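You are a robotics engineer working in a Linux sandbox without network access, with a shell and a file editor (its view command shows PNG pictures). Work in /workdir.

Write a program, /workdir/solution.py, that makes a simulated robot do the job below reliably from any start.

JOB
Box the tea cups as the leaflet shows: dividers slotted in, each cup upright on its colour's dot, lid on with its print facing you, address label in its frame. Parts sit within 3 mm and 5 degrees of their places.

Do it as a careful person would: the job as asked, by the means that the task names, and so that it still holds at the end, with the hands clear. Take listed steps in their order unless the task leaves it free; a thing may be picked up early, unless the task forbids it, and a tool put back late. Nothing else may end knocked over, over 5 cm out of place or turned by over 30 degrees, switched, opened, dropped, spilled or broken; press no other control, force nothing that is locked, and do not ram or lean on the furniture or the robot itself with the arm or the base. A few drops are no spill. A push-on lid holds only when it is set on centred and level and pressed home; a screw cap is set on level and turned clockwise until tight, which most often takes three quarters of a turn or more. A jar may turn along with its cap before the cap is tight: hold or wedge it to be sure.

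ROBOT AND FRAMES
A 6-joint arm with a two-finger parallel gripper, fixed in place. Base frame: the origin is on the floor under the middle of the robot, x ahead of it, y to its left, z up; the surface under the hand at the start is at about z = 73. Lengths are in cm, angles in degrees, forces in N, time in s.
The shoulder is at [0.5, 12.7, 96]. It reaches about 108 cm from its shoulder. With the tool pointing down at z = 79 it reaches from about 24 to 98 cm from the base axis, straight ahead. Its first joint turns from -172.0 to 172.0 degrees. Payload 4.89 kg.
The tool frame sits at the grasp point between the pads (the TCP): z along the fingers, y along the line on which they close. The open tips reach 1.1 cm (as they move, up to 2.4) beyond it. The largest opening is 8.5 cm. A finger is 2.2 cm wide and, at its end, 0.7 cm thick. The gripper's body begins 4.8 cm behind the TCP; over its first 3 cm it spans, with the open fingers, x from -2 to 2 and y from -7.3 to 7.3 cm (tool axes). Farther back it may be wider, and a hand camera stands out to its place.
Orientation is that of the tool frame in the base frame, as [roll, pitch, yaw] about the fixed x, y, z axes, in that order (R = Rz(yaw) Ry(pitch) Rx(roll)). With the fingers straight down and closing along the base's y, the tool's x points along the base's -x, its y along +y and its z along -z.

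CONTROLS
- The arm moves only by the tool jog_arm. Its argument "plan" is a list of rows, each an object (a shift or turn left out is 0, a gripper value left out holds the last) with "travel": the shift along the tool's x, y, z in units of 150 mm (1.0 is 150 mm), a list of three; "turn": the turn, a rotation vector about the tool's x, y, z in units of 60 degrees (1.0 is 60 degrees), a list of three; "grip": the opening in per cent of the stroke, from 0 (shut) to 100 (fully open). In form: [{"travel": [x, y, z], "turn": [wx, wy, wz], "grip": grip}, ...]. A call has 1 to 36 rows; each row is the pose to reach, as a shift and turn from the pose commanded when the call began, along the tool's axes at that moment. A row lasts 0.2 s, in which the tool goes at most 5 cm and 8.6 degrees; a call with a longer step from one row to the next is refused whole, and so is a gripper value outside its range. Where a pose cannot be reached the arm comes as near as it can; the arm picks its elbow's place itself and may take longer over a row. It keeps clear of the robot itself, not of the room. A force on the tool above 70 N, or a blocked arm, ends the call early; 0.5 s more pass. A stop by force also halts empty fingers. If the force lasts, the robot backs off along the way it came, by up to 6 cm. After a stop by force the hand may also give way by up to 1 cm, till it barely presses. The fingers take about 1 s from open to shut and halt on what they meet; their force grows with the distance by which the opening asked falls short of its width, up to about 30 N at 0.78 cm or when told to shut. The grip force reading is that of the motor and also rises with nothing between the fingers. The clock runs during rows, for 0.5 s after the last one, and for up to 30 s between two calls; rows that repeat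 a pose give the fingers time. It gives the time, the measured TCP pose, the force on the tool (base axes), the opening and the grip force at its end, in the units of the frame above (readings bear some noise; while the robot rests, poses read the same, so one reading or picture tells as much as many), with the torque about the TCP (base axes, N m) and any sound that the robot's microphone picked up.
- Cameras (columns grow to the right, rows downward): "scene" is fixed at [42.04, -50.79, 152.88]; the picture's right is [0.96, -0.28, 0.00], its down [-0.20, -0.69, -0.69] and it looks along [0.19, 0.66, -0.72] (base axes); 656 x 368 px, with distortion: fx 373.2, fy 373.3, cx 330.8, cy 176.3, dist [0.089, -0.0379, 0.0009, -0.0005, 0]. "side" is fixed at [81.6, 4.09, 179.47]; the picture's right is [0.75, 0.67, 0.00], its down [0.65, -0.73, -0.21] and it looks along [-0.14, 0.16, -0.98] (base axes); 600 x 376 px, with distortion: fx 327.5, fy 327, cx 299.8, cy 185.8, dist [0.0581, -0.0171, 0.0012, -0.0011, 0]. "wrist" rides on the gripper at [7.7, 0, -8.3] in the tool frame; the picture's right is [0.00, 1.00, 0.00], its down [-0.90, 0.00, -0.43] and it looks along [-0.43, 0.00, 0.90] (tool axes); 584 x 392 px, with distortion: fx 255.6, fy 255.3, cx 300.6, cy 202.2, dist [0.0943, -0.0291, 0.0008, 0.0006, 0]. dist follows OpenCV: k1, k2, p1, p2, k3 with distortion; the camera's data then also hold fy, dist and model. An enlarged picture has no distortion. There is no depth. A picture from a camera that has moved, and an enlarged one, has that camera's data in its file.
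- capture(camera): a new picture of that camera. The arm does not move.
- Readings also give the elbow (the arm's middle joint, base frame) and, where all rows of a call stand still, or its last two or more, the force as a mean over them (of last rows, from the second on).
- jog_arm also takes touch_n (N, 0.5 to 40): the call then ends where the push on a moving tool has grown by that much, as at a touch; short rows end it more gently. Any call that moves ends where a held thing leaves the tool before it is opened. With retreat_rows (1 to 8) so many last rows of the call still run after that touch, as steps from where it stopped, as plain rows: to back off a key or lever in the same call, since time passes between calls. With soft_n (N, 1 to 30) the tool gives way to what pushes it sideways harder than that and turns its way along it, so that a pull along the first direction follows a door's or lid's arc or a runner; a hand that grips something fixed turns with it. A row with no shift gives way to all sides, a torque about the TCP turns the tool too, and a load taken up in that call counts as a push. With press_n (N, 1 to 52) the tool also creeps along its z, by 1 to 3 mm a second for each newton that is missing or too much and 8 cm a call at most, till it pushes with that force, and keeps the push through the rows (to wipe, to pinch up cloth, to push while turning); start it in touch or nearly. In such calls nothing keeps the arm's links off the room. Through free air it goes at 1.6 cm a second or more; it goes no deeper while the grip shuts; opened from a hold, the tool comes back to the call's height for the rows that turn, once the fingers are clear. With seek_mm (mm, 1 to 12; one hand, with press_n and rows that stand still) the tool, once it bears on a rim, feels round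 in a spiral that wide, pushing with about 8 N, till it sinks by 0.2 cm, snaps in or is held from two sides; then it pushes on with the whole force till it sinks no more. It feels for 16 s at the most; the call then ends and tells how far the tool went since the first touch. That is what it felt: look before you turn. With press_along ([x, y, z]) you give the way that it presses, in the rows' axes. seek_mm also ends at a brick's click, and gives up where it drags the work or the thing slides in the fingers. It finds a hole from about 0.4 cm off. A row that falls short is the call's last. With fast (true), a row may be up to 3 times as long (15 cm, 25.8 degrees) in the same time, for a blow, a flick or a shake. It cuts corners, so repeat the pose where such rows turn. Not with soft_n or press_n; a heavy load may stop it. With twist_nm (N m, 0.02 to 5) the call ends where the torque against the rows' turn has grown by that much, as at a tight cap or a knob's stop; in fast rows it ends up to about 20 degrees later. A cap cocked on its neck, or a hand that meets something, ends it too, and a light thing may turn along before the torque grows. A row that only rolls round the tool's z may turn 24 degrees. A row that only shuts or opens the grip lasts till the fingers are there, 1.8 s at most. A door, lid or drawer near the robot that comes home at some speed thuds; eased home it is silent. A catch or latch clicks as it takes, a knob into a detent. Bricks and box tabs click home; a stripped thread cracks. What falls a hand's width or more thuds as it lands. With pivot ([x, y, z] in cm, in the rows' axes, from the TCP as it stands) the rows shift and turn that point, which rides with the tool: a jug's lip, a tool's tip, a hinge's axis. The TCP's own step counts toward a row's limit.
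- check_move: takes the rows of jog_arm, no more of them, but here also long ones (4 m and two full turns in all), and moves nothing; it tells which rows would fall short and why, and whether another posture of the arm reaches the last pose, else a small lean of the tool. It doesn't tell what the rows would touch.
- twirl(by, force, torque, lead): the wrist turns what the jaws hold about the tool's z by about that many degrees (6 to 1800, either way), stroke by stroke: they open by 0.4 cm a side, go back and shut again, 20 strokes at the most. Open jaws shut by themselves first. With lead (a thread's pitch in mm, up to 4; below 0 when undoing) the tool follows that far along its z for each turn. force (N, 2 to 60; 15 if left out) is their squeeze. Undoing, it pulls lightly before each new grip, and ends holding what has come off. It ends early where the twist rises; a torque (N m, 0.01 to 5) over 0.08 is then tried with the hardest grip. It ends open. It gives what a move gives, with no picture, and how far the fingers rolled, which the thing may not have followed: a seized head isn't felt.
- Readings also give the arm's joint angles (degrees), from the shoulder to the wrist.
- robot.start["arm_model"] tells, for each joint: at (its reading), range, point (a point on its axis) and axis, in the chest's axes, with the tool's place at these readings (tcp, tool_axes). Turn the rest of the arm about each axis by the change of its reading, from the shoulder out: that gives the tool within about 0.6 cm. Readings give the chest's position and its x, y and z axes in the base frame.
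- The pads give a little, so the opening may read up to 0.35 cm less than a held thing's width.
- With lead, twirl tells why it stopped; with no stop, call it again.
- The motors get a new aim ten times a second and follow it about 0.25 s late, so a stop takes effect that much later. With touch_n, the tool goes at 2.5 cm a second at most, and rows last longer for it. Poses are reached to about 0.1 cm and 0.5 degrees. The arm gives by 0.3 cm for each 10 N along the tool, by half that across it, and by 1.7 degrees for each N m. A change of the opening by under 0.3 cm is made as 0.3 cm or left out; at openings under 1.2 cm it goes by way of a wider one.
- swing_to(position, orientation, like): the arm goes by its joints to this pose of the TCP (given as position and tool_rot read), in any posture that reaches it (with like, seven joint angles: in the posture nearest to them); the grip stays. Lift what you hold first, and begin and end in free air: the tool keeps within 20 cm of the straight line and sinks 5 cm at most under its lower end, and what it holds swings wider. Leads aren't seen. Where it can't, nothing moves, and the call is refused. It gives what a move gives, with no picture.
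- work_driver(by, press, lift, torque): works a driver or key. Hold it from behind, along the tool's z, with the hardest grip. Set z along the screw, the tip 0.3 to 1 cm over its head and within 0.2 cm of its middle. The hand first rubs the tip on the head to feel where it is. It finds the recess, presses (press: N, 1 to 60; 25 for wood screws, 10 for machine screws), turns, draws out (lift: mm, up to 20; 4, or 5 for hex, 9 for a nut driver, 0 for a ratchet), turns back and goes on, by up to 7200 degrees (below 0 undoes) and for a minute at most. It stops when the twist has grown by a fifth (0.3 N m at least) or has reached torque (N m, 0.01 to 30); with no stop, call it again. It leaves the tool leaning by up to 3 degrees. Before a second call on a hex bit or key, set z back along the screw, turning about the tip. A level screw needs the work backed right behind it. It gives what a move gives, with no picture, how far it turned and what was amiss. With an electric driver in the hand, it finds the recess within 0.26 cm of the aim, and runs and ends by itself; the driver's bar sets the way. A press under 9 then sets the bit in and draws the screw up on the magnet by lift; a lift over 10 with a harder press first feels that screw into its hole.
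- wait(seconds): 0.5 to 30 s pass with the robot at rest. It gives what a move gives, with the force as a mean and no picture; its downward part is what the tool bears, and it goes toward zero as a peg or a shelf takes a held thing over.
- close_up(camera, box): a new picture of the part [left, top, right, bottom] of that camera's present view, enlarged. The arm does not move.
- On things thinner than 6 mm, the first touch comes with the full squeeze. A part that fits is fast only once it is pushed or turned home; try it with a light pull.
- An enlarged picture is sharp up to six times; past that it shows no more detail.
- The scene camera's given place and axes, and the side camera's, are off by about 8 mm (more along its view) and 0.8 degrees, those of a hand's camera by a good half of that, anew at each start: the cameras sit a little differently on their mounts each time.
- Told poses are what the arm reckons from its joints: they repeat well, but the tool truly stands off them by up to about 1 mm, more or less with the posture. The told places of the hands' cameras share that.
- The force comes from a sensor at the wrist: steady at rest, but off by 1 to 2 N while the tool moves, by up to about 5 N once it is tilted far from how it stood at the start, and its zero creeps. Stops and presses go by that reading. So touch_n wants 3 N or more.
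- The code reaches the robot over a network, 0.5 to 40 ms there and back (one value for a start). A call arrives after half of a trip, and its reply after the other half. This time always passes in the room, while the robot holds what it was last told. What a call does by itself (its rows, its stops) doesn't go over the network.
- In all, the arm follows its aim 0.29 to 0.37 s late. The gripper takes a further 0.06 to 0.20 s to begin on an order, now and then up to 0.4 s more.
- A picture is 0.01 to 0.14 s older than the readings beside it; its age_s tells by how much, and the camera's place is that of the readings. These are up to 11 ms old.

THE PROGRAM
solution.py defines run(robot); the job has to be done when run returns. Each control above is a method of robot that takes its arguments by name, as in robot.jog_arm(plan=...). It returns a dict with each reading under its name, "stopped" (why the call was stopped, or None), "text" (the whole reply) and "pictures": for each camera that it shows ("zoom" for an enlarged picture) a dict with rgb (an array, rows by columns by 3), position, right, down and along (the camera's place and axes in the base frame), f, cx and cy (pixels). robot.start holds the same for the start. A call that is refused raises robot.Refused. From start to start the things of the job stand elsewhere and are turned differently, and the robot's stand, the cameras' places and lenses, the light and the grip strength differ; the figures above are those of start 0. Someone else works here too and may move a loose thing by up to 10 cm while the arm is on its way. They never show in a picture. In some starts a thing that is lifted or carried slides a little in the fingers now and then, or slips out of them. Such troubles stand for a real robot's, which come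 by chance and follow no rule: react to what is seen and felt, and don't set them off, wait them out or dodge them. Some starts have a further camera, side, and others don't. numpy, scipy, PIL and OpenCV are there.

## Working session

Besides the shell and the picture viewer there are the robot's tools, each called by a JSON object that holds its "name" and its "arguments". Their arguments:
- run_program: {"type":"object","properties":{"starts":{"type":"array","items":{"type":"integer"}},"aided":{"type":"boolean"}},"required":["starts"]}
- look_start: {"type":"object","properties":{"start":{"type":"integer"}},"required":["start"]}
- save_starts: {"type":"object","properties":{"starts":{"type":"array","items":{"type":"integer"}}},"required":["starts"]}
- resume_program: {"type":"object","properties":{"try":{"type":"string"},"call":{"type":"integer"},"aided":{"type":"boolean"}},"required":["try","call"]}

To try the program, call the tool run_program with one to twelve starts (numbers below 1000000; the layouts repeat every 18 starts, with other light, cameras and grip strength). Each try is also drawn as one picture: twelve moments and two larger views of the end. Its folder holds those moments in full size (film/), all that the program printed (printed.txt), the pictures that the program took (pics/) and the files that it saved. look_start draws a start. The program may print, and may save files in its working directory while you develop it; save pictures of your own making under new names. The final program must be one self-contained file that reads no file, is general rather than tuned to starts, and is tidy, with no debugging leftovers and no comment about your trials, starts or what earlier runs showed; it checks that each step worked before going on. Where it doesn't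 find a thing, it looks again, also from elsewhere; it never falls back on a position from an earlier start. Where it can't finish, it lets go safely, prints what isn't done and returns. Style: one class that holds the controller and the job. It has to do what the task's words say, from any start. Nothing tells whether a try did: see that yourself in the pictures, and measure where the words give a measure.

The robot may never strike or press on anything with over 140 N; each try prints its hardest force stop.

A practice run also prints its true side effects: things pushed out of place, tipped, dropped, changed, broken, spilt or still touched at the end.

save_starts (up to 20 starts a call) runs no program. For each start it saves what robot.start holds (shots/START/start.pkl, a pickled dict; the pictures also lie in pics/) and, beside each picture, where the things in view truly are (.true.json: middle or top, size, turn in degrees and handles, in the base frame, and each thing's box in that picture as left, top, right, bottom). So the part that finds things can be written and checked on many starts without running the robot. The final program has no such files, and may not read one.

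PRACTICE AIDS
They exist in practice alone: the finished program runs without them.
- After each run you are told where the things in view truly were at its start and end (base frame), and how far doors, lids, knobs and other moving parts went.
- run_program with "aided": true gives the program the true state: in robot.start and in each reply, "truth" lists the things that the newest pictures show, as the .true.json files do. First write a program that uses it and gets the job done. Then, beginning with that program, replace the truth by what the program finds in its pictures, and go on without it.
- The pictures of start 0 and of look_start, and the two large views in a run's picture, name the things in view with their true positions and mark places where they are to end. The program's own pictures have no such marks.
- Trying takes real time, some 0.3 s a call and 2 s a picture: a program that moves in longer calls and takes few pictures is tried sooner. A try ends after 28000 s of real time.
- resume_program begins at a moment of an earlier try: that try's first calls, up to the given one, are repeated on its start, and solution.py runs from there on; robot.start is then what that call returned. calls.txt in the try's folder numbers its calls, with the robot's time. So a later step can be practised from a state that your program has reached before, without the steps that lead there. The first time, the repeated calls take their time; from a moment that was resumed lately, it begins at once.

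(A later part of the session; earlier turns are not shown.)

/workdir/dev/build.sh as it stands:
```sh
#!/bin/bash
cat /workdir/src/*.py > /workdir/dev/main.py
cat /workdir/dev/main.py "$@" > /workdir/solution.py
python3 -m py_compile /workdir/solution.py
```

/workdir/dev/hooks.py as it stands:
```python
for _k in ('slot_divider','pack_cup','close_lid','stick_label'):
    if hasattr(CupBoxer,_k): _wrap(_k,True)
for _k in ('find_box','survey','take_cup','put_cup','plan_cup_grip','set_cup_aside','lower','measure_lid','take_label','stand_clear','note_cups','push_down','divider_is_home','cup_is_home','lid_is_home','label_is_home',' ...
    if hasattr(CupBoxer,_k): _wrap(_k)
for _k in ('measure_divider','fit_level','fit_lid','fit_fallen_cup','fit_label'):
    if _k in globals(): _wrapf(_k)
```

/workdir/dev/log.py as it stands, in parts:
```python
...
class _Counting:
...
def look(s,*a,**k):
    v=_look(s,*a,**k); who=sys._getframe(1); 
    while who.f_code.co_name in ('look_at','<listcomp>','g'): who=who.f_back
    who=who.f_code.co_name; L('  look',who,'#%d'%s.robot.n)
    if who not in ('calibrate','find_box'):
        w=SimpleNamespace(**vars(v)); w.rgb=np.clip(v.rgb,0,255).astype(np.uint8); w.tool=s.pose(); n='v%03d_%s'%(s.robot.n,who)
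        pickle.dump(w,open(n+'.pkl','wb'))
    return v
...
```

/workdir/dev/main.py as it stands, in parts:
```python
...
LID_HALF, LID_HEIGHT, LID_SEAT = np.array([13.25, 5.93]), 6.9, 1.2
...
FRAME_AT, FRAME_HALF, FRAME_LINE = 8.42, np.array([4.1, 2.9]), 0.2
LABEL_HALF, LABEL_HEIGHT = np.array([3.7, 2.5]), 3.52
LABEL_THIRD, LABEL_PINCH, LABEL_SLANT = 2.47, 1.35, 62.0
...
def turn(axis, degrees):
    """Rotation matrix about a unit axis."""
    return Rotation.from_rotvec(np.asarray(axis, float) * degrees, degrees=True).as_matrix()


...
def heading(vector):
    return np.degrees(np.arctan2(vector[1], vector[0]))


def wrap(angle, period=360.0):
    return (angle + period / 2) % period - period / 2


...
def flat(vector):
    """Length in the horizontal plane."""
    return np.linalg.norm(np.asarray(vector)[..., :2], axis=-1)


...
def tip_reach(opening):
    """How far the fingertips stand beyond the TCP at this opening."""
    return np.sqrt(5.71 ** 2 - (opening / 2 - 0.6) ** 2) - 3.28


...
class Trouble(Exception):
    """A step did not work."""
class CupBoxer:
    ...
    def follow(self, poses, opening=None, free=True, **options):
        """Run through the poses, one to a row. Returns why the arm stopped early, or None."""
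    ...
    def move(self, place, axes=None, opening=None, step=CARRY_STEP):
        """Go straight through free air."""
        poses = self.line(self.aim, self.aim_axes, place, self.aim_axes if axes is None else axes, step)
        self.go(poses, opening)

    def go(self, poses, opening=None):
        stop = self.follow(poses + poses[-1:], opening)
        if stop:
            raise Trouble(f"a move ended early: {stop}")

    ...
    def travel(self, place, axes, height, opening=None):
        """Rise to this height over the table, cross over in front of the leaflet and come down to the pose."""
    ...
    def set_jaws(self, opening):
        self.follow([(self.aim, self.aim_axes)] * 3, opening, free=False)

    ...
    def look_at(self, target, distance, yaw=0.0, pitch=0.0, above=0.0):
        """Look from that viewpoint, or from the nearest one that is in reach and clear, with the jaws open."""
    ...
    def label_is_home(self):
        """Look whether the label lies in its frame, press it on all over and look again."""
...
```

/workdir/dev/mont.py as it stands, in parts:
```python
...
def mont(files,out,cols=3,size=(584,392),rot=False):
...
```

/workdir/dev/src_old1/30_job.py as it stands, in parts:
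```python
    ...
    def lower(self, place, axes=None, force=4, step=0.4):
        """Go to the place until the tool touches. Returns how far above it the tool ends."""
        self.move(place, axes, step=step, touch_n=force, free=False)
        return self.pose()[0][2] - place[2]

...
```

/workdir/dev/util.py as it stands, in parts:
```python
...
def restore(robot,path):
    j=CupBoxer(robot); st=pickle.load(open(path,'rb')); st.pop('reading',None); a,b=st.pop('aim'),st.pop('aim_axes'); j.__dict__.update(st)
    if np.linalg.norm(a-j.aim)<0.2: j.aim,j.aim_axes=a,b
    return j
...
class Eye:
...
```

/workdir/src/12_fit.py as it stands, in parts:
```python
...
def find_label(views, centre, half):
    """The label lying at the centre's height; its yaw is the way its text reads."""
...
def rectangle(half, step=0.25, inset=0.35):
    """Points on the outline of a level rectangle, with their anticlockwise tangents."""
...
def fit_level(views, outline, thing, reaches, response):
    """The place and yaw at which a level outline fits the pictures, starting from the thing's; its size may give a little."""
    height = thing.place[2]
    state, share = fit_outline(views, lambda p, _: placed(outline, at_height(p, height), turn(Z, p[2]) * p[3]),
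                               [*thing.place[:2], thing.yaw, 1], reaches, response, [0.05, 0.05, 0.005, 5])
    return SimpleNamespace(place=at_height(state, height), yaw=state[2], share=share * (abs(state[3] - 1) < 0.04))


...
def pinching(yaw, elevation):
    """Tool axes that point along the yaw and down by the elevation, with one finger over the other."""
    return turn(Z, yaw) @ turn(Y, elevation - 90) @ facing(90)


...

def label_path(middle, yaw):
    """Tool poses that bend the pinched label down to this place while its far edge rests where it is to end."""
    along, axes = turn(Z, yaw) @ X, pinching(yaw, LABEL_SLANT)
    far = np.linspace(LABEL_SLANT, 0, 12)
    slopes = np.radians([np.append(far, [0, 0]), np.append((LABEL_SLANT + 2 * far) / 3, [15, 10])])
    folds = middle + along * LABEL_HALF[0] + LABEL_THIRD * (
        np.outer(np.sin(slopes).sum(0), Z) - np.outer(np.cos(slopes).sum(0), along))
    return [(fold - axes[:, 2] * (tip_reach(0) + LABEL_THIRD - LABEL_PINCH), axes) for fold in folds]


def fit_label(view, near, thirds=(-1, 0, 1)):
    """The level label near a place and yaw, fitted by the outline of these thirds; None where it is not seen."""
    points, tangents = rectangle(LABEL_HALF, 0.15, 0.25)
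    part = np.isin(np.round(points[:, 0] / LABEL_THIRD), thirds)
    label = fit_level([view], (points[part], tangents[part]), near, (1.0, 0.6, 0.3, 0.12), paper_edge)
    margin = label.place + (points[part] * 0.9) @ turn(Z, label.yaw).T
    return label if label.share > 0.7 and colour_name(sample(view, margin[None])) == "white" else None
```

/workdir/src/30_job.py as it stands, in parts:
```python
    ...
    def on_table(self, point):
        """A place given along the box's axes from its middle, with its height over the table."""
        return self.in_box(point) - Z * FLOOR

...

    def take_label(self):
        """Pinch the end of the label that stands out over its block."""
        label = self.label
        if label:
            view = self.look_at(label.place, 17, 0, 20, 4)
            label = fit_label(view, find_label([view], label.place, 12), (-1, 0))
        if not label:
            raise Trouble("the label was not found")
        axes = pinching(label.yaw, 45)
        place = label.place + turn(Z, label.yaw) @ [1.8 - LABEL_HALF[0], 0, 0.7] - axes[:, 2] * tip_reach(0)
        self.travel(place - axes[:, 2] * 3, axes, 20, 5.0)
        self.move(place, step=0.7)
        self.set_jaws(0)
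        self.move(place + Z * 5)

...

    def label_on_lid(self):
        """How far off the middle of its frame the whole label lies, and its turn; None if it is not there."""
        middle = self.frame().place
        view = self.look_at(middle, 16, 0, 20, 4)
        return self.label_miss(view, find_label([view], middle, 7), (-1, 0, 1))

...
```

View /workdir/v/m.png

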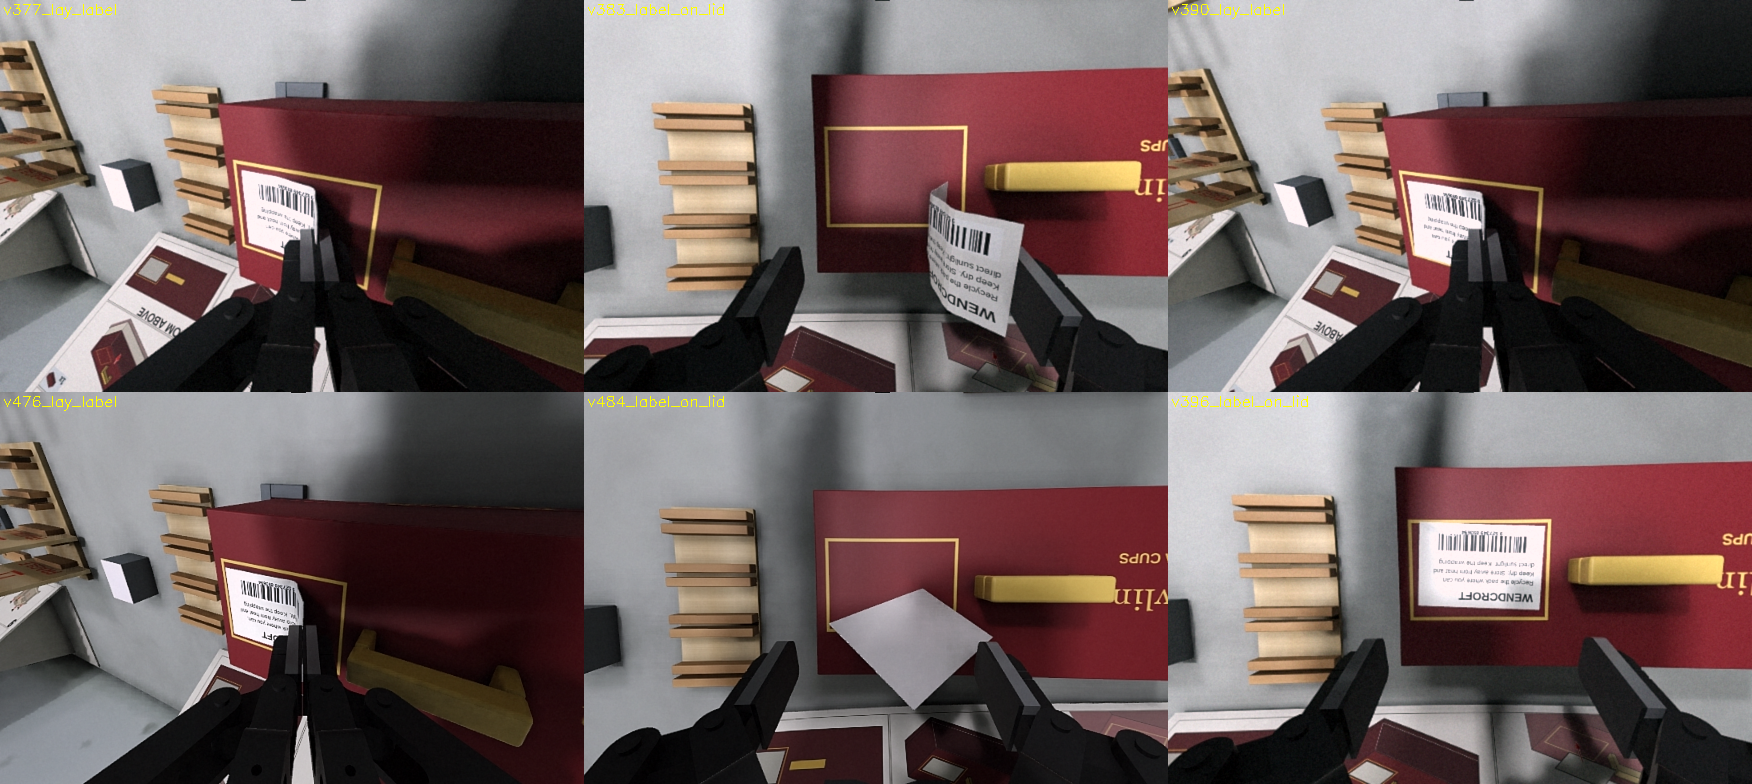

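```bash
cd /workdir && for r in 011 012 013 014 015 016 017_start0; do d=$(ls -d runs/$r* | head -1); echo "=== $d"; awk '/^def run\(robot\)/{n++} {a[NR]=$0; if($0 ~ /^def run\(robot\)/) s=NR} END{for(i=s;i<=NR;i++) print a[i]}' $d/solution.py | cut -c1-230 | head -40; head -c 1500 $d/printed.txt; done
```

```text
=== runs/011_start0
def run(robot):
    j=CupBoxer(robot); j.find_box(); keep(j)
    B=at_height(j.box,j.table); T=j.table
    print(j.box,j.box_yaw)
    depth=1.7
    def put(top,pick_axes,goal,axes,name,off):
        tcp=top+pick_axes[:,0]*off+Z*(tip_reach(0.3)-depth)
        j.travel(tcp+Z*4,pick_axes,T+16,1.8)
        snap(j,name+'_hover')
        j.move(tcp,step=1.0,touch_n=6,rest=1); say(j,'down')
        j.set_jaws(0); say(j,'shut')
        snap(j,name+'_shut')
        j.move(tcp+Z*4,step=1.0,rest=2); say(j,'up')
        snap(j,name+'_up')
        end=goal+axes[:,0]*off+Z*(tip_reach(0.3)-depth)
        j.travel(end+Z*4.6,axes,T+14); say(j,'over')
        v=snap(j,name+'_over')
        szoom(j,name+'_s',goal,14)
        j.move(end-Z*0.2,step=0.3,touch_n=4,free=False); say(j,'in'); print('short by',j.pose()[0][2]-end[2])
        snap(j,name+'_in')
        j.set_jaws(1.6); say(j,'open')
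        j.move(j.aim+Z*6,step=1.5)
        snap(j,name+'_out')
    put(B+[-17.5,5.9,4.48],facing(90),B+[0,0,5.3],facing(90+j.box_yaw),'long',0)
    for k,(dx,dy) in enumerate(zip((-5,-.5,4,8.5),(-7.35,-2.45,2.45,7.35))):
        put(B+[dx,-24.1,4.48],facing(-90),j.in_box([0,dy,4]),facing(j.box_yaw),'s%d'%k,2.2)
    j.look_at(j.box,25,0,20); snap(j,'end')
[72.51942365 12.12349121 74.23191716] -0.06769233527709545
down t 29.6 [54.99, 18.04, 78.1] [-179.8, -0.1, -90.0] F [1.1, 0.2, -0.3] M [-0.03, 0.16, 0.02] o 1.79 0.0 None 
shut t 31.2 [54.99, 18.04, 78.1] [-179.8, -0.1, -90.0] F [1.08, 0.03, -0.35] M [-0.05, 0.13, 0.01] o 0.29 25.0 None 
up t 33.3 [55.0, 18.03, 82.12] [-179.8, -0.1, -89.9] F [0.92, 0.2, -1.04] M [-0.06, 0.18, -0.01] o 0.29 24.7 None 
over t 35.9 [72.51, 12.05, 83.49] [-179.8, -0.1, -90.0] F [1.4, 0.4, 0.2] M [-0.04, 0.19, 0.01] o 0.29 25.0 None 
in t 40.1 [72.52, 12.08, 79.02] [-179.9, -0.1, -89.9] F [1.4, 0.2, 0.1] M [-0.07, 0.22, 0.01] o 0.29 25.3 stopped in row 16: the force on the tool changed by as much as was asked; the commanded pose now lies on the row's line, as far along as the tool got 
short by 0.07584250594759112
open t 41.5 [72.52, 12.07, 79.02] [-179.8, -0.1, -90.0] F [1.03, -0.02, 0.29] M [0.0, 0.15, 0.02] o 1.6 0.0 None 
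down t 52.6 [67.46, -9.76, 78.15] [-180.0, -0.2, 90.0] F [0.9, 0.1, -0.1] M [0.0, 0.13, 0.01] o 1.89 0.1 None 
shut t 54.2 [67.49, -9.76, 78.16] [179.9, -0.1, 90.0] F [2.15, 0.16, 0.41] M [0.03, 0.12, 0.03] o 0.29 24.8 None 
up t 56.1 [67.43, -9.71, 82.1] [-180.0, -0.2, 90.0] F [0.78, 0.02, -0.64] M [0.03, 0.12, 0.0] o 0.29 25.0 None 
over t 59.9 [70.34, 4.77, 83.52] [179.9, -0.3, 179.8] F [0.9, 0.0, -0.2] M [0.02, 0.11, 0.0] o 0.29 24.7 None 
in t 63.7 [70.3, 4.79, 79.31] [179.9, -0.3, 179.7] F [0.4, -0.4, 0.3] M [0.06, 0.06, 0.02] o 0.29 24.7 stopped in row 16: the force on=== runs/012_start0
def run(robot):
    j=restore(robot,'/workdir/runs/011_start0/state.pkl')
    B=at_height(j.box,j.table); T=j.table
    top=np.array([55.2,-12.95,T+9.6]); axes=facing(96)
    tcp=top+Z*(tip_reach(1.4)-2.0)
    j.travel(tcp+Z*4,axes,T+20,4); snap(j,'hover')
    j.move(tcp,step=1.0,touch_n=6,rest=1); say(j,'down')
    j.set_jaws(0); say(j,'shut'); snap(j,'shut')
    j.move(tcp+Z*3,step=1.0,rest=3); say(j,'up'); snap(j,'up')
    end=at_height(B,tcp[2]); axes=facing(90+j.box_yaw)
    j.travel(end+Z*8.5,axes,tcp[2]+9,step=2.5); say(j,'over'); snap(j,'over'); szoom(j,'s',B+Z*8,16)
    j.move(end+Z*0,step=0.3,touch_n=4,free=False); say(j,'in'); print('short by',j.pose()[0][2]-end[2]); snap(j,'in'); szoom(j,'s2',B+Z*8,16)
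    j.move(rest=6,press_n=20,free=False); say(j,'press'); print(j.reading['text'])
    j.set_jaws(4); say(j,'open')
    j.move(j.aim+Z*6,step=1.5); snap(j,'out'); szoom(j,'s3',B+Z*8,16)
    j.set_jaws(0); say(j,'empty')
    j.look_at(B+[0,-4,8],25,0,20); snap(j,'end'); keep(j)
down t 139.3 [55.19, -12.86, 82.95] [179.9, -0.1, -84.3] F [0.6, 0.4, -0.4] M [-0.03, 0.09, 0.01] o 4.03 0.0 None 
shut t 141.1 [55.18, -12.86, 82.95] [180.0, -0.1, -84.3] F [0.9, 0.32, -0.07] M [-0.28, 0.04, -0.04] o 1.36 30.9 None 
up t 143.2 [55.2, -12.86, 85.93] [179.9, -0.1, -84.3] F [0.64, 0.58, -2.57] M [-0.09, 0.07, -0.01] o 1.36 29.7 None 
over t 147.8 [72.5, 12.23, 91.51] [-179.7, -0.1, -90.2] F [0.6, 0.0, -1.7] M [0.01, 0.08, 0.01] o 1.36 29.9 None 
in t 153.9 [72.53, 12.16, 84.19] [-179.8, -0.1, -90.2] F [1.4, -0.1, 0.0] M [0.08, 0.21, -0.02] o 1.36 29.3 stopped in row 27: the force on the tool changed by as much as was asked; the commanded pose now lies on the row's line, as far along as the tool got 
short by 1.2289585620853671
press t 156.1 [72.53, 12.16, 84.18] [-179.6, -0.1, -90.1] F [-2.47, 0.24, 15.98] M [-0.02, 0.3, -0.02] o 1.36 29.2 None 
t: 156.1
position: [72.53, 12.16, 84.18]
tool_rot: [-179.6, -0.1, -90.1]
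ft_force: [-3.3, 0.4, 18.7]
mean force: [-2.47, 0.24, 15.98]
moment: [-0.02, 0.3, -0.02]
opening: 1.36
finger_force: 29.2
joint angles: [-1.0, 34.7, 0.0, 90.6, 125.7, 90.1, -90.9]
elbow: [30.18, 0.3, 130.92]
joints allow a turn about the tool's z of: [260.0, -80.0]
chest position: [-0.04, -0.02, 96.0]
chest axes: [[1.0, 0.0, 0.0006], [0.0, 1.0, 0.0001], [-0.0006, -0.0001, 1.0]]
open t 158.8 [72.53, 12.16, 84.19] [-179.7, -0.1, -90.2] F [0.76, 0.37, 0.05] M [-0.05, 0.12, 0.01] o 4.0 0.2 None 
empty t 162.2 [72.45, 12.19, 89.2] [-179.7, -0.1, -90.2] === runs/013_start0
def run(robot):
    j=restore(robot,'/workdir/runs/012_start0/state.pkl'); T=j.table; eye=Eye(j)
    v=j.look_at(np.array([76.3,-23,76.6]),16,0,25); zoom(j,'top',v,np.array([76.3,-23,76.6]),7)
    R=slant(0,45)
    tip=np.array([72.4+0.9,-23.0,76.65+0.5]); tcp=tip-R[:,2]*2.4
    j.travel(tcp-R[:,2]*3-X*1,R,T+20,3.5); eye('a',tip+X)
    j.move(tcp,step=.7,rest=2); eye('b',tip+X)
    j.set_jaws(2.0); eye('c',tip+X)
    j.set_jaws(1.2); eye('d',tip+X)
    j.set_jaws(0); eye('e',tip+X)
    j.move(tcp+Z*2,step=.5,rest=2); eye('f',tip+X+Z)
    j.move(tcp+Z*8,step=1,rest=2); eye('g',tip+X*2+Z*6); keep(j)
    R=slant(-125,-20); 
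    j.travel([62,-25,110],slant(-90,40),110)
    j.move([55,-32,118],slant(-110,0)); eye('h',j.aim+j.aim_axes[:,2]*5)
    j.move([55,-32,118],slant(-110,0)@turn(Z,-130)); eye('i',j.aim+j.aim_axes[:,2]*5)
a t 174.8 [68.57, -22.98, 80.99] [135.1, 0.0, 90.2] F [1.9, -3.1, -1.2] M [0.31, 0.17, 0.34] o 3.52 0.1 None 
b t 177.1 [71.65, -22.99, 78.88] [135.2, 0.0, 90.2] F [2.11, -3.55, -1.19] M [0.35, 0.2, 0.4] o 3.52 0.0 None 
c t 178.8 [71.64, -23.02, 78.82] [135.2, 0.0, 90.2] F [2.21, -3.23, -1.11] M [0.31, 0.26, 0.33] o 2.03 0.1 None 
d t 180.4 [71.64, -23.02, 78.81] [135.2, 0.0, 90.2] F [2.45, -3.52, -1.09] M [0.33, 0.2, 0.35] o 1.25 0.2 None 
e t 181.9 [71.64, -23.02, 78.98] [134.9, 0.0, 90.2] F [2.37, -3.47, 0.78] M [0.29, 0.18, 0.26] o 0.13 23.4 None 
f t 183.8 [71.59, -22.99, 80.83] [135.2, 0.0, 90.2] F [2.79, -2.74, -2.01] M [0.25, 0.2, 0.27] o 0.03 22.4 None 
g t 186.4 [71.66, -22.99, 86.82] [135.2, 0.0, 90.2] F [2.27, -3.12, -2.06] M [0.3, 0.11, 0.34] o 0.03 22.3 None 
h t 192.7 [56.55, -30.55, 116.28] [99.3, 1.6, -15.8] F [-4.8, -3.8, -7.1] M [-0.94, 0.17, 0.42] o 0.03 22.5 None 
i t 194.3 [56.2, -30.97, 116.51] [99.7, 23.6, -12.4] F [-4.8, -4.9, -6.2] M [-0.81, 0.16, 0.36] o 0.03 22.8 None 
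=== runs/014_start0
def run(robot):
    j=restore(robot,'/workdir/runs/013_start0/state.pkl'); T=j.table; eye=Eye(j)
    top=T+8.13; C=at_height(j.box,top)+[0,-8.3,0]; u=-Y; e=62; R=slant(-90,e); l=2.6; over=0.4
    far=C+u*3.9
    def tcp(hinge): return hinge-R[:,2]*(2.4+l-over)
    def shape(t3):
        f=lambda a:[a[1]-t3-a[0]*np.cos(np.radians(t3)), e-a[1]-a[0]*(np.cos(np.radians(t3))+np.cos(np.radians(a[1])))]
        return least_squares(f,[10,30]).x[1]
    def hinge(t3,t2): return far+sum(l*(-u*np.cos(np.radians(t))+Z*np.sin(np.radians(t))) for t in (t3,t2))
    j.travel(tcp(hinge(e,e))+Z*0.6,R,T+24); eye('a',C+Z*1.5)
    for n,t3 in zip('bcde',(45,30,15,0)):
        j.move(tcp(hinge(t3,shape(t3))),step=.3,rest=2); eye(n,C+Z)
    j.move(tcp(hinge(0,11)),step=.2,rest=2); eye('f',C+Z)
    j.move(tcp(hinge(0,1)),step=.2,rest=2); eye('g',C+Z); keep(j)
    p=j.aim.copy()
    j.follow([(p+R[:,1]*t,R) for t in (0,.2,.45,.7,.7,.7)],1.4); eye('h',C+Z)
    for n,d in zip('ijk',(.3,.6,1.2)):
        j.move(p+R[:,1]*.7-R[:,2]*d,step=.1,rest=2); eye(n,C+Z)
    j.move(j.aim+Z*3,step=.3); eye('l',C+Z)
a t 196.4 [72.58, 4.78, 94.74] [151.6, -0.5, -1.9] F [0.2, -0.2, -1.9] M [-0.14, 0.05, -0.03] o 0.03 23.6 None 
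b t 201.6 [72.43, 5.53, 89.01] [151.6, -0.5, -1.9] F [-0.18, -0.55, -1.82] M [-0.06, 0.0, 0.01] o 0.03 22.4 None 
c t 203.5 [72.43, 6.24, 88.08] [151.6, -0.5, -1.9] F [-0.56, -0.78, -1.65] M [-0.06, -0.04, 0.02] o 0.03 22.0 None 
d t 205.4 [72.47, 6.77, 87.1] [151.6, -0.5, -1.9] F [-0.37, -0.54, -1.83] M [-0.12, -0.04, 0.02] o 0.03 22.2 None 
e t 207.4 [72.46, 7.08, 86.1] [151.6, -0.5, -1.9] F [-0.41, -0.67, -1.4] M [0.02, -0.02, 0.02] o 0.03 22.9 None 
f t 209.1 [72.5, 7.21, 85.61] [151.7, -0.5, -1.9] F [-0.32, -0.44, -2.06] M [-0.01, -0.02, 0.02] o 0.03 22.5 None 
g t 210.8 [72.49, 7.26, 85.16] [151.7, -0.5, -1.9] F [-0.1, 0.11, -1.72] M [-0.12, 0.05, -0.01] o 0.03 22.9 None 
h t 212.7 [72.44, 6.76, 85.54] [151.8, 0.0, 0.2] F [0.05, -0.25, -2.41] M [-0.14, -0.02, -0.01] o 1.41 0.0 None 
i t 214.5 [72.46, 6.86, 85.75] [151.8, 0.0, 0.2] F [-0.57, -1.01, -2.24] M [-0.05, 0.0, 0.01] o 1.41 0.1 None 
j t 216.2 [72.47, 6.94, 86.04] [151.8, 0.0, 0.2] F [-0.07, -0.74, -2.79] M [-0.07, 0.04, -0.03] o 1.41 0.0 None 
k t 218.5 [72.56, 7.2, 86.55] [151.8, 0.0, 0.2] F [-0.39, -0.88, -2.26] M [-0.04, -0.04, 0.02] o 1.41 0.0 None 
l t 221.2 [72.53, 7.2, 89.51] [151.8, 0.0, 0.2] F [-0.4, -1.2, -2.5] M [-0.05, -0.03, -0.02] o 1.41 0.1 None 
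=== runs/015_start0
def run(robot):
    j=restore(robot,'/workdir/runs/014_start0/state.pkl'); T=j.table; eye=Eye(j)
    top=T+8.13; C=np.array([72.2,4.1,top])
    def view(n):
        v=j.look_at(C,15,0,25); zoom(j,n,v,C,5.5); szoom(j,n+'s',C,6)
    view('a')
    R=facing(0)
    for n,dy in zip('bcd',(-2.6,0,2.6)):
        p=C+[0,dy,2.4]
        j.travel(p+Z*.5,R,T+15,0)
        j.move(p-Z*.5,step=.3,touch_n=4,free=False); say(j,'touch')
        j.move(rest=8,press_n=10,free=False); say(j,'press')
        j.move(j.aim+Z*3); view(n)
touch t 232.0 [72.16, 1.46, 83.46] [179.8, 0.2, -180.0] F [0.9, -0.1, 0.2] M [0.0, 0.12, 0.01] o 0.0 19.9 stopped in row 4: the force on the tool changed by as much as was asked; the commanded pose now lies on the row's line, as far along as the tool got 
press t 234.4 [72.19, 1.46, 83.43] [179.8, 0.2, -180.0] F [-1.23, -0.24, 9.27] M [0.07, 0.25, 0.02] o 0.0 19.8 None 
touch t 241.4 [72.23, 4.14, 83.47] [180.0, -0.2, 179.9] F [1.4, 0.4, 0.9] M [-0.07, 0.15, 0.01] o 0.0 20.1 stopped in row 4: the force on the tool changed by as much as was asked; the commanded pose now lies on the row's line, as far along as the tool got 
press t 243.9 [72.24, 4.09, 83.46] [180.0, 0.0, 179.9] F [-0.16, 0.39, 9.19] M [-0.14, 0.2, 0.01] o 0.0 20.0 None 
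touch t 251.0 [72.26, 6.75, 83.47] [-179.9, 0.1, 179.9] F [0.8, 0.7, 1.7] M [-0.08, 0.13, 0.01] o 0.0 20.2 stopped in row 4: the force on the tool changed by as much as was asked; the commanded pose now lies on the row's line, as far along as the tool got 
press t 253.4 [72.27, 6.74, 83.43] [-179.9, 0.1, 179.9] F [-1.09, 0.55, 9.07] M [-0.06, 0.17, 0.02] o 0.0 19.9 None 
=== runs/016_start0
def run(robot): _run(_Counting(robot))
!! take_cup #118 a blue cup is not where it was seen
Traceback (most recent call last):
  File "solution.py", line 1163, in run
    def run(robot): _run(_Counting(robot))
                    ~~~~^^^^^^^^^^^^^^^^^^
  File "solution.py", line 1107, in run
    CupBoxer(robot).work()
    ~~~~~~~~~~~~~~~~~~~~^^
  File "solution.py", line 1101, in work
    self.pack_cups()
    ~~~~~~~~~~~~~~^^
  File "solution.py", line 1010, in pack_cups
    self.attempt(lambda: self.pack_cup(cell))
    ~~~~~~~~~~~~^^^^^^^^^^^^^^^^^^^^^^^^^^^^^
  File "solution.py", line 826, in attempt
    return step()
  File "solution.py", line 1010, in <lambda>
    self.attempt(lambda: self.pack_cup(cell))
                         ~~~~~~~~~~~~~^^^^^^
  File "solution.py", line 1136, in g
    try: out=f(s,*a,**k)
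             ~^^^^^^^^^^
  File "solution.py", line 1003, in pack_cup
    held = self.take_cup(cup)
  File "solution.py", line 1136, in g
    try: out=f(s,*a,**k)
             ~^^^^^^^^^^
  File "solution.py", line 964, in take_cup
    self.cups.remove(cup)
    ~~~~~~~~~~~~~~~~^^^^^
ValueError: The truth value of an array with more than one element is ambiguous. Use a.any() or a.all()
=== runs/017_start0
def run(robot): _run(_Counting(robot))
!! slot_divider #34 a divider is not where it was seen
!! slot_divider #54 a divider is not where it was seen
!! slot_divider #74 a divider is not where it was seen
!! slot_divider #94 a divider is not where it was seen
Traceback (most recent call last):
  File "solution.py", line 1162, in run
    def run(robot): _run(_Counting(robot))
                    ~~~~^^^^^^^^^^^^^^^^^^
  File "solution.py", line 1106, in run
    CupBoxer(robot).work()
    ~~~~~~~~~~~~~~~~~~~~^^
  File "solution.py", line 1099, in work
    self.slot_dividers()
    ~~~~~~~~~~~~~~~~~~^^
  File "solution.py", line 912, in slot_dividers
    self.attempt(lambda: self.slot_divider(LONG, self.on_table([0, 0, top]), self.box_yaw + 90))
    ~~~~~~~~~~~~^^^^^^^^^^^^^^^^^^^^^^^^^^^^^^^^^^^^^^^^^^^^^^^^^^^^^^^^^^^^^^^^^^^^^^^^^^^^^^^^
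  File "solution.py", line 826, in attempt
    return step()
  File "solution.py", line 912, in <lambda>
    self.attempt(lambda: self.slot_divider(LONG, self.on_table([0, 0, top]), self.box_yaw + 90))
                         ~~~~~~~~~~~~~~~~~^^^^^^^^^^^^^^^^^^^^^^^^^^^^^^^^^^^^^^^^^^^^^^^^^^^^^
  File "solution.py", line 1135, in g
    try: out=f(s,*a,**k)
             ~^^^^^^^^^^
  File "solution.py", line 888, in slot_divider
    raise Trouble("a divider is not wher
```

```bash
cd /workdir && cp -r src dev/src_038 && python3 - <<'EOF'
import re
p='src/12_fit.py'; s=open(p).read()
a=s.index('def label_path'); b=s.index('def fit_label')
s=s[:a]+'''def label_path(middle, yaw, pinch):
    """Tool poses that bend the label, pinched this deep, down to a place while its far edge rests where it is to end."""
    along, axes = turn(Z, yaw) @ X, pinching(yaw, LABEL_SLANT)
    far = np.linspace(LABEL_SLANT, 0, 12)
    slopes = np.radians([np.append(far, [0, 0]), np.append((LABEL_SLANT + 2 * far) / 3, [15, 10])])
    folds = middle + along * LABEL_HALF[0] + LABEL_THIRD * (
        np.outer(np.sin(slopes).sum(0), Z) - np.outer(np.cos(slopes).sum(0), along))
    return [(fold - axes[:, 2] * (tip_reach(0) + LABEL_THIRD - pinch), axes) for fold in folds]


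'''+s[b:]
open(p,'w').write(s)
p='src/30_job.py'; s=open(p).read()
a=s.index('    def take_label'); b=s.index('    def label_on_lid')
s=s[:a]+'''    def holds_label(self):
        return 0.01 < self.reading["opening"] < 0.3

    def take_label(self):
        """Pinch the end of the label that stands out over its block; the hand follows that end as it turns up."""
        label = self.label
        if label:
            view = self.look_at(label.place, 17, 0, 20, 4)
            label = fit_label(view, find_label([view], label.place, 12), (-1, 0))
        if not label:
            raise Trouble("the label was not found")
        axes = pinching(label.yaw, 45)
        fold = label.place - turn(Z, label.yaw) @ X * LABEL_THIRD / 2

        def place(opening):
            return fold - axes[:, 2] * (tip_reach(opening) + np.sqrt(LABEL_THIRD ** 2 - opening ** 2 / 4) - LABEL_PINCH)

        self.travel(place(3.5) - axes[:, 2] * 3.5, axes, 20, 5.0)
        self.move(place(3.5), step=0.7)
        for opening in (3.5, 3.0, 2.4, 1.6):
            self.move(place(opening), opening=opening)
        self.move(place(0))
        self.set_jaws(0)
        self.move(self.aim + Z * 5)

    def frame(self):
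        """The label's place on the closed box."""
        middle = self.on_table([0, -FRAME_AT, LID_SEAT + LID_HEIGHT])
        return SimpleNamespace(place=middle, yaw=self.box_yaw - 90)

    def label_miss(self, view, guess, thirds):
        """How far the label lies off the frame in a picture, along it and across, and its turn; None if it is not seen."""
        frame = fit_level([view], rectangle(FRAME_HALF), self.frame(), (0.5, 0.25, 0.12), gold_line)
        frame = frame if frame.share > 0.4 else self.frame()
        label = fit_label(view, guess, thirds)
        return label and ((label.place - frame.place) @ turn(Z, frame.yaw), wrap(label.yaw - frame.yaw))

    def lay_label(self):
        """Let the label down into the frame, far end first, and again till it lies right."""
        goal, pinch = self.frame(), LABEL_PINCH - 0.15
        path = label_path(goal.place, goal.yaw, pinch)
        self.travel(path[0][0] + Z * 0.6, path[0][1], 22)
        for _ in range(8):
            if not self.holds_label():
                raise Trouble("the label is not in the fingers")
            self.go(path)
            miss = self.label_miss(self.look(), self.frame(), (1,))
            if miss and flat(miss[0]) < 0.12 and abs(miss[1]) < 1.5:
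                return
            self.go(path[::-1])
            if miss:
                (beyond, beside, _), turned = miss
                pinch = np.clip(pinch - beyond, 0.2, 1.9)
                goal = SimpleNamespace(place=goal.place - turn(Z, goal.yaw) @ Y * 0.8 * beside, yaw=goal.yaw - 0.7 * turned)
            path = label_path(goal.place, goal.yaw, pinch)
        self.go(path)

    def leave_label(self, force):
        """Press the label's fold on and slide the finger off it."""
        self.lower(self.aim + self.box_axes @ [0, 0.15, -1.2], force, 0.1)
        place, axes = self.aim, self.aim_axes
        self.follow([(place - axes[:, 1] * shift, axes) for shift in (0, 0.2, 0.45, 0.7, 0.7, 0.7)], 1.4, free=False)
        self.move(self.aim - axes[:, 2] * 2.8, step=0.15)
        self.move(self.aim + Z * 3)

    def stick_label(self):
        """Fetch the label and lay it in its frame, again and more firmly while it stays on the finger."""
        self.take_label()
        for force in (4, 7, 10):
            self.lay_label()
            self.leave_label(force)
            self.set_jaws(0)
            if not self.holds_label():
                return

'''+s[b:]
open(p,'w').write(s)
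EOF
sed -i "s/'lay_label')/'lay_label','leave_label')/" dev/hooks.py
cat > dev/l3.py <<'EOF'
def pick_case(robot,cases):
    def tm(c): return [float(l.split()[1]) for l in open('/workdir/runs/%s/calls.txt'%c[0]) if l.startswith('%d '%c[1])][0]
    run_,n=min(cases,key=lambda c:abs(tm(c)-robot.start['t']))
    return restore(_Counting(robot,n),'/workdir/runs/%s/state%d.pkl'%(run_,n))
def run(robot):
    j=pick_case(robot,[('038_start43',304),('038_start50',446),('038_start46',365)])
    j.take_label(); eye=Eye(j); C=j.frame().place
    def off(): 
        j.move(j.aim+Z*3); j.set_jaws(0); print('   held' if j.holds_label() else '   FREE'); return not j.holds_label()
    def old(n):
        place, axes = j.aim, j.aim_axes
        j.follow([(place - axes[:, 1] * shift, axes) for shift in (0, 0.2, 0.45, 0.7, 0.7, 0.7)], 1.4, free=False); eye(n+'1',C+Z,4,scene=False)
        j.move(j.aim - axes[:, 2] * 2.8, step=0.15); eye(n+'2',C+Z,4,scene=False)
    def push(n):
        axes=j.aim_axes
        j.set_jaws(0.5); eye(n+'1',C+Z,4,scene=False)
        j.move(j.aim+axes[:,2]*0.8,step=0.1); eye(n+'2',C+Z,4,scene=False)
        j.move(j.aim - axes[:, 2] * 3.2, step=0.15); eye(n+'3',C+Z,4,scene=False)
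    j.lay_label(); old('a')
    if not off():
        j.lay_label(); push('b')
        if not off():
            j.lay_label(); j.leave_label(4)
    print(j.label_on_lid())
    print(*[l[:60] for l in open('log.txt').read().split('\n') if l.startswith(('< label_miss','< lower','!!','> lay'))],sep='|')
EOF
dev/build.sh dev/log.py dev/util.py dev/l3.py
```

```text
(no output)
```

{"name": "resume_program", "arguments": {"try": "038_start43", "call": 304}}

```text
start 43: the program ran to its end; ended at 699 s after 27 calls; force stops 0; side effects: none; picture: runs/039_start43/film.png
truly, at the start (base frame, cm): long divider middle [55.0, 28.0, 75.5], turned -90.0 degrees; short divider middle [67.5, -2.0, 75.5], turned -90.0 degrees; short divider middle [72.0, -2.0, 75.5], turned -90.0 degrees; short divider middle [76.5, -2.0, 75.5], turned -90.0 degrees; short divider middle [81.0, -2.0, 75.5], turned -90.0 degrees; blue tea cup middle [82.2, 56.8, 76.1], turned 22.0 degrees; green tea cup middle [60.6, 35.5, 76.1], turned 102.0 degrees; yellow tea cup middle [61.7, 43.3, 76.1], turned 162.0 degrees; red tea cup middle [55.0, 55.6, 76.1], turned 135.0 degrees; white tea cup middle [69.4, 42.1, 76.1], turned -147.0 degrees; yellow tea cup middle [76.9, 42.1, 76.1], turned 113.0 degrees; red tea cup middle [63.7, 52.0, 76.1], turned -65.0 degrees; white tea cup middle [72.9, 50.2, 76.1], turned 74.0 degrees; blue tea cup middle [73.6, 58.0, 76.1], turned -132.0 degrees; green tea cup middle [60.8, 24.9, 76.1], turned 120.0 degrees; gift box lid middle [56.9, -4.0, 77.8], turned 87.0 degrees
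truly, at the end (base frame, cm): long divider middle [72.5, 22.0, 76.2], turned -90.0 degrees; short divider middle [72.5, 14.7, 76.2], turned 0.0 degrees; short divider middle [72.5, 24.5, 76.2], turned 0.0 degrees; short divider middle [72.5, 29.4, 76.2], turned 0.0 degrees; short divider middle [72.6, 19.6, 76.2], turned 0.0 degrees; blue tea cup middle [70.1, 31.8, 77.3], turned 23.0 degrees; green tea cup middle [70.0, 26.9, 77.3], turned 102.0 degrees; yellow tea cup middle [74.9, 31.9, 77.3], turned 162.0 degrees; red tea cup middle [74.9, 26.9, 77.3], turned 135.0 degrees; white tea cup middle [74.9, 22.0, 77.3], turned -147.0 degrees; yellow tea cup middle [70.0, 22.0, 77.3], turned 113.0 degrees; red tea cup middle [69.9, 17.1, 77.3], turned -65.0 degrees; white tea cup middle [69.9, 12.3, 77.3], turned 74.0 degrees; blue tea cup middle [75.0, 17.2, 77.3], turned -131.0 degrees; green tea cup middle [74.9, 12.2, 77.3], turned 115.0 degrees; gift box lid middle [72.5, 22.1, 79.0], turned -90.0 degrees
a1 t 688.5 [72.59, 15.77, 84.86] [-152.0, 0.0, 180.0] F [-0.12, 1.42, 1.3] M [0.0, -0.01, 0.02] o 1.39 0.6 None 
a2 t 693.2 [72.62, 17.09, 87.4] [-151.9, 0.0, -180.0] F [-0.3, 0.2, 1.3] M [0.05, -0.05, 0.02] o 1.39 0.1 None 
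   FREE
(array([ 0.07928451, -0.02370899,  0.        ]), np.float64(-0.06733716182532135))
> lay_label #317|< label_miss [[-0.16, -0.06, 0.0] -0.23]|< label_miss [[0.1, -0.04, 0.0] -0.06]|< label_miss [[0.08, -0.02, 0.0] -0.07]
```

```bash
cd /workdir && cat dev/mont.py; grep -v "^  =" runs/039_start43/log.txt | cut -c1-150 | head -14; python3 -c "
import sys; sys.path.insert(0,'dev')
from mont import mont; import cv2
mont([cv2.imread('runs/039_start43/%s.png'%n) for n in ('a1w','a2w')],'v/m.png',2,(584,392))"
```

```text
import sys,cv2,numpy as np
def mont(files,out,cols=3,size=(584,392),rot=False):
    ims=[]
    for f in files:
        im=cv2.imread(f) if isinstance(f,str) else f
        if im is None: im=np.zeros((size[1],size[0],3),np.uint8)
        if rot: im=im[::-1,::-1]
        s=min(size[0]/im.shape[1],size[1]/im.shape[0]); im=cv2.resize(im,None,fx=s,fy=s,interpolation=cv2.INTER_AREA if s<1 else cv2.INTER_CUBIC)
        c=np.zeros((size[1],size[0],3),np.uint8); c[:im.shape[0],:im.shape[1]]=im[:size[1],:size[0]]
        if isinstance(f,str): cv2.putText(c,'/'.join(f.split('/')[-2:])[:-4],(3,14),0,0.5,(0,255,255),1)
        ims.append(c)
    while len(ims)%cols: ims.append(np.zeros_like(ims[0]))
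    cv2.imwrite(out,np.vstack([np.hstack(ims[i:i+cols]) for i in range(0,len(ims),cols)]))
if __name__=='__main__':
    a=sys.argv[1:]; rot='-r' in a; a=[x for x in a if x!='-r']
    cols=3; size=(584,392)
    if a[0].startswith('-c'): cols=int(a[0][2:]); a=a[1:]
    if a[0].startswith('-s'): w=int(a[0][2:]); size=(w,int(w*392/584)); a=a[1:]
    mont(a[1:],a[0],cols,size,rot)
> take_label #304
    #305 t 653.6 16  [80.08, -13.35, 83.09] [-180.0, -19.8, 179.9] F [0.6, 1.0, 0.6] M [-0.13, 0.06, 0.07] o 8.53 0.1 
  look take_label #306
    #307 t 659.0 22  [70.34, -13.25, 80.85] [-134.9, 0.1, -89.9] F [-1.0, -0.9, 0.7] M [0.11, -0.04, 0.11] o 5.03 0.0 
    #308 t 661.1 7  [72.86, -13.26, 78.36] [-134.9, 0.1, -89.9] F [-0.9, -0.8, 0.8] M [0.08, -0.02, 0.1] o 5.03 0.0 
    #309 t 662.5 2  [72.86, -13.26, 78.36] [-134.9, 0.1, -89.9] F [-1.0, -0.9, 0.8] M [0.11, -0.03, 0.11] o 3.54 0.1 
    #310 t 663.6 2  [72.63, -13.22, 78.58] [-134.9, 0.1, -89.9] F [-0.7, -1.1, 0.4] M [0.14, -0.05, 0.11] o 3.03 0.1 
    #311 t 664.6 2  [72.51, -13.26, 78.77] [-134.9, 0.1, -89.9] F [-0.5, -0.9, 0.4] M [0.13, -0.05, 0.11] o 2.41 0.2 
    #312 t 665.7 2  [72.32, -13.29, 78.91] [-134.9, 0.1, -89.9] F [-0.8, -0.6, 0.3] M [0.1, -0.07, 0.06] o 1.63 0.0 
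    #313 t 666.8 2  [72.21, -13.21, 78.94] [-134.9, 0.1, -89.9] F [-0.6, -0.7, 0.5] M [0.1, -0.04, 0.07] o 1.63 0.1 
    #314 t 668.6 3  [72.27, -13.19, 78.96] [-134.9, 0.1, -89.9] F [-0.56, -0.91, 0.38] M [0.11, -0.08, 0.11] o 0.03 34.7 
    #315 t 670.5 6  [72.28, -13.23, 83.96] [-134.9, 0.1, -89.9] F [-1.1, -1.1, -0.1] M [0.13, -0.14, 0.1] o 0.03 34.1 
  look __init__ #317
> lay_label #317
```

View /workdir/v/m.png

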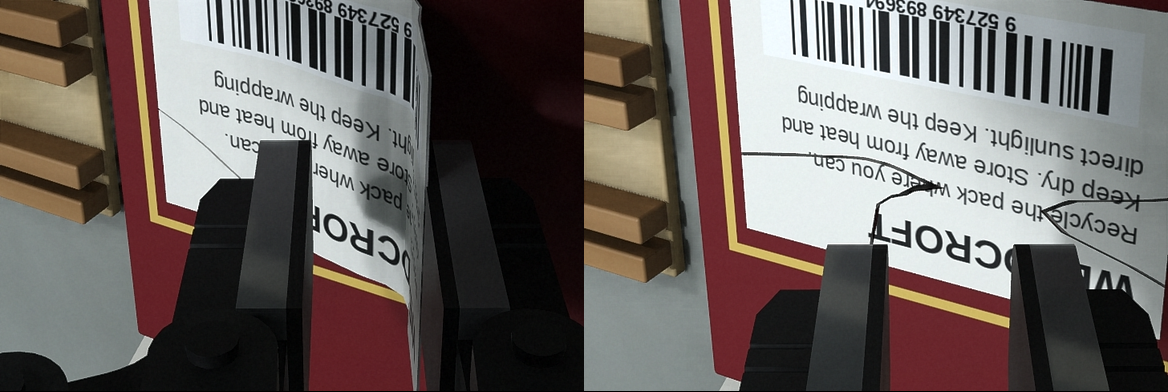

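```bash
cd /workdir && cat > dev/l3.py <<'EOF'
def pick_case(robot,cases):
    def tm(c): return [float(l.split()[1]) for l in open('/workdir/runs/%s/calls.txt'%c[0]) if l.startswith('%d '%c[1])][0]
    run_,n=min(cases,key=lambda c:abs(tm(c)-robot.start['t']))
    return restore(_Counting(robot,n),'/workdir/runs/%s/state%d.pkl'%(run_,n))
def run(robot):
    j=pick_case(robot,[('038_start43',304),('038_start50',446),('038_start46',365)])
    j.take_label(); eye=Eye(j); C=j.frame().place
    j.lay_label(); eye('a',C+Z,5,scene=False)
    p,R=j.aim,j.aim_axes; arm=tip_reach(0)+LABEL_THIRD-1.25
    fold=p+R[:,2]*arm; yaw=heading(R[:,2])
    j.go([(fold-Z*0.25*t-pinching(yaw,62+31*t)[:,2]*arm,pinching(yaw,62+31*t)) for t in np.linspace(0,1,9)[1:]]); eye('b',C+Z,5,scene=False)
    print(j.label_miss(j.look(),j.frame(),(1,)))
    j.set_jaws(0.6); eye('c',C+Z,5,scene=False)
    print(j.lower(j.aim-Z*2,8,0.2)); eye('d',C+Z,5,scene=False)
    j.move(j.aim+Z*1.2+Y*0.3,step=0.15); eye('e',C+Z,5,scene=False)
    j.move(j.aim+Z*2+Y*0.5,step=0.15); eye('f',C+Z,5,scene=False)
    j.move(j.aim+Z*3); j.set_jaws(0); print(j.holds_label())
    print(j.label_on_lid()); print(j.label_is_home())
    print(*[l[:60] for l in open('log.txt').read().split('\n') if l.startswith(('< label_miss','!!','> lay'))],sep='|')
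EOF
dev/build.sh dev/log.py dev/util.py dev/l3.py
```

```text
(no output)
```

{"name": "resume_program", "arguments": {"try": "038_start43", "call": 304}}

```text
start 43: the program ran to its end; ended at 741 s after 51 calls; force stops 0; side effects: none; picture: runs/040_start43/film.png
truly, at the start (base frame, cm): long divider middle [55.0, 28.0, 75.5], turned -90.0 degrees; short divider middle [67.5, -2.0, 75.5], turned -90.0 degrees; short divider middle [72.0, -2.0, 75.5], turned -90.0 degrees; short divider middle [76.5, -2.0, 75.5], turned -90.0 degrees; short divider middle [81.0, -2.0, 75.5], turned -90.0 degrees; blue tea cup middle [82.2, 56.8, 76.1], turned 22.0 degrees; green tea cup middle [60.6, 35.5, 76.1], turned 102.0 degrees; yellow tea cup middle [61.7, 43.3, 76.1], turned 162.0 degrees; red tea cup middle [55.0, 55.6, 76.1], turned 135.0 degrees; white tea cup middle [69.4, 42.1, 76.1], turned -147.0 degrees; yellow tea cup middle [76.9, 42.1, 76.1], turned 113.0 degrees; red tea cup middle [63.7, 52.0, 76.1], turned -65.0 degrees; white tea cup middle [72.9, 50.2, 76.1], turned 74.0 degrees; blue tea cup middle [73.6, 58.0, 76.1], turned -132.0 degrees; green tea cup middle [60.8, 24.9, 76.1], turned 120.0 degrees; gift box lid middle [56.9, -4.0, 77.8], turned 87.0 degrees
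truly, at the end (base frame, cm): gift box lid middle [72.6, 22.0, 79.0], turned -90.0 degrees; white address label middle [72.5, 13.5, 81.0], turned -90.0 degrees; gift box middle [72.5, 22.0, 75.6], turned -90.0 degrees; cup set leaflet middle [94.0, 24.6, 86.3], turned -91.0 degrees; grooved post middle [53.5, -24.0, 79.5], turned -90.0 degrees
a t 686.0 [72.46, 16.37, 84.65] [-152.2, 0.0, -179.9] F [-0.3, 1.1, 1.6] M [-0.03, -0.07, 0.06] o 0.03 33.6 None 
b t 688.5 [72.46, 14.48, 84.81] [177.0, -0.1, -179.9] F [-0.4, 0.6, 0.1] M [0.02, 0.01, 0.0] o 0.03 34.2 None 
(array([ 0.05851015, -0.077132  ,  0.        ]), np.float64(-0.11092048925644349))
c t 690.5 [72.46, 14.48, 84.81] [177.0, -0.1, -179.9] F [-0.06, 0.18, 0.06] M [0.02, 0.0, 0.0] o 0.61 0.1 None 
0.693107875627831
d t 693.1 [72.49, 14.49, 83.49] [177.0, -0.1, -179.9] F [0.0, 0.4, 1.4] M [-0.01, -0.06, 0.03] o 0.61 0.0 stopped in row 10: the force on the tool changed by as much as was asked; the commanded pose now lies on the row's line, as far along as the tool got 
e t 695.8 [72.47, 14.79, 84.65] [177.0, -0.1, -179.9] F [0.2, 0.1, -0.3] M [0.01, 0.03, 0.0] o 0.61 0.1 None 
f t 699.5 [72.44, 15.29, 86.65] [177.0, -0.1, -179.9] F [0.1, 0.0, -0.2] M [0.02, 0.0, -0.01] o 0.61 0.0 None 
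False
(array([ 0.04753172, -0.08162475,  0.        ]), np.float64(0.0211986030180924))
True
> lay_label #317|< label_miss [[-0.14, 0.0, 0.0] -0.22]|< label_miss [[0.08, -0.06, 0.0] 0.18]|< label_miss [[0.06, -0.08, 0.0] -0.11]|< label_miss [[0.05, -0.08, 0.0] 0.02]|< label_miss [[0.05, -0.08, 0.0] 0.09]|< label_miss [[0.04, -0.08, 0.0] 0.18]
```

```bash
cd /workdir && d=$(ls -d runs/04* | tail -1); python3 dev/mont.py -c3 v/m.png $d/{a,b,c,d,e,f}w.png
```

```text
(no output)
```

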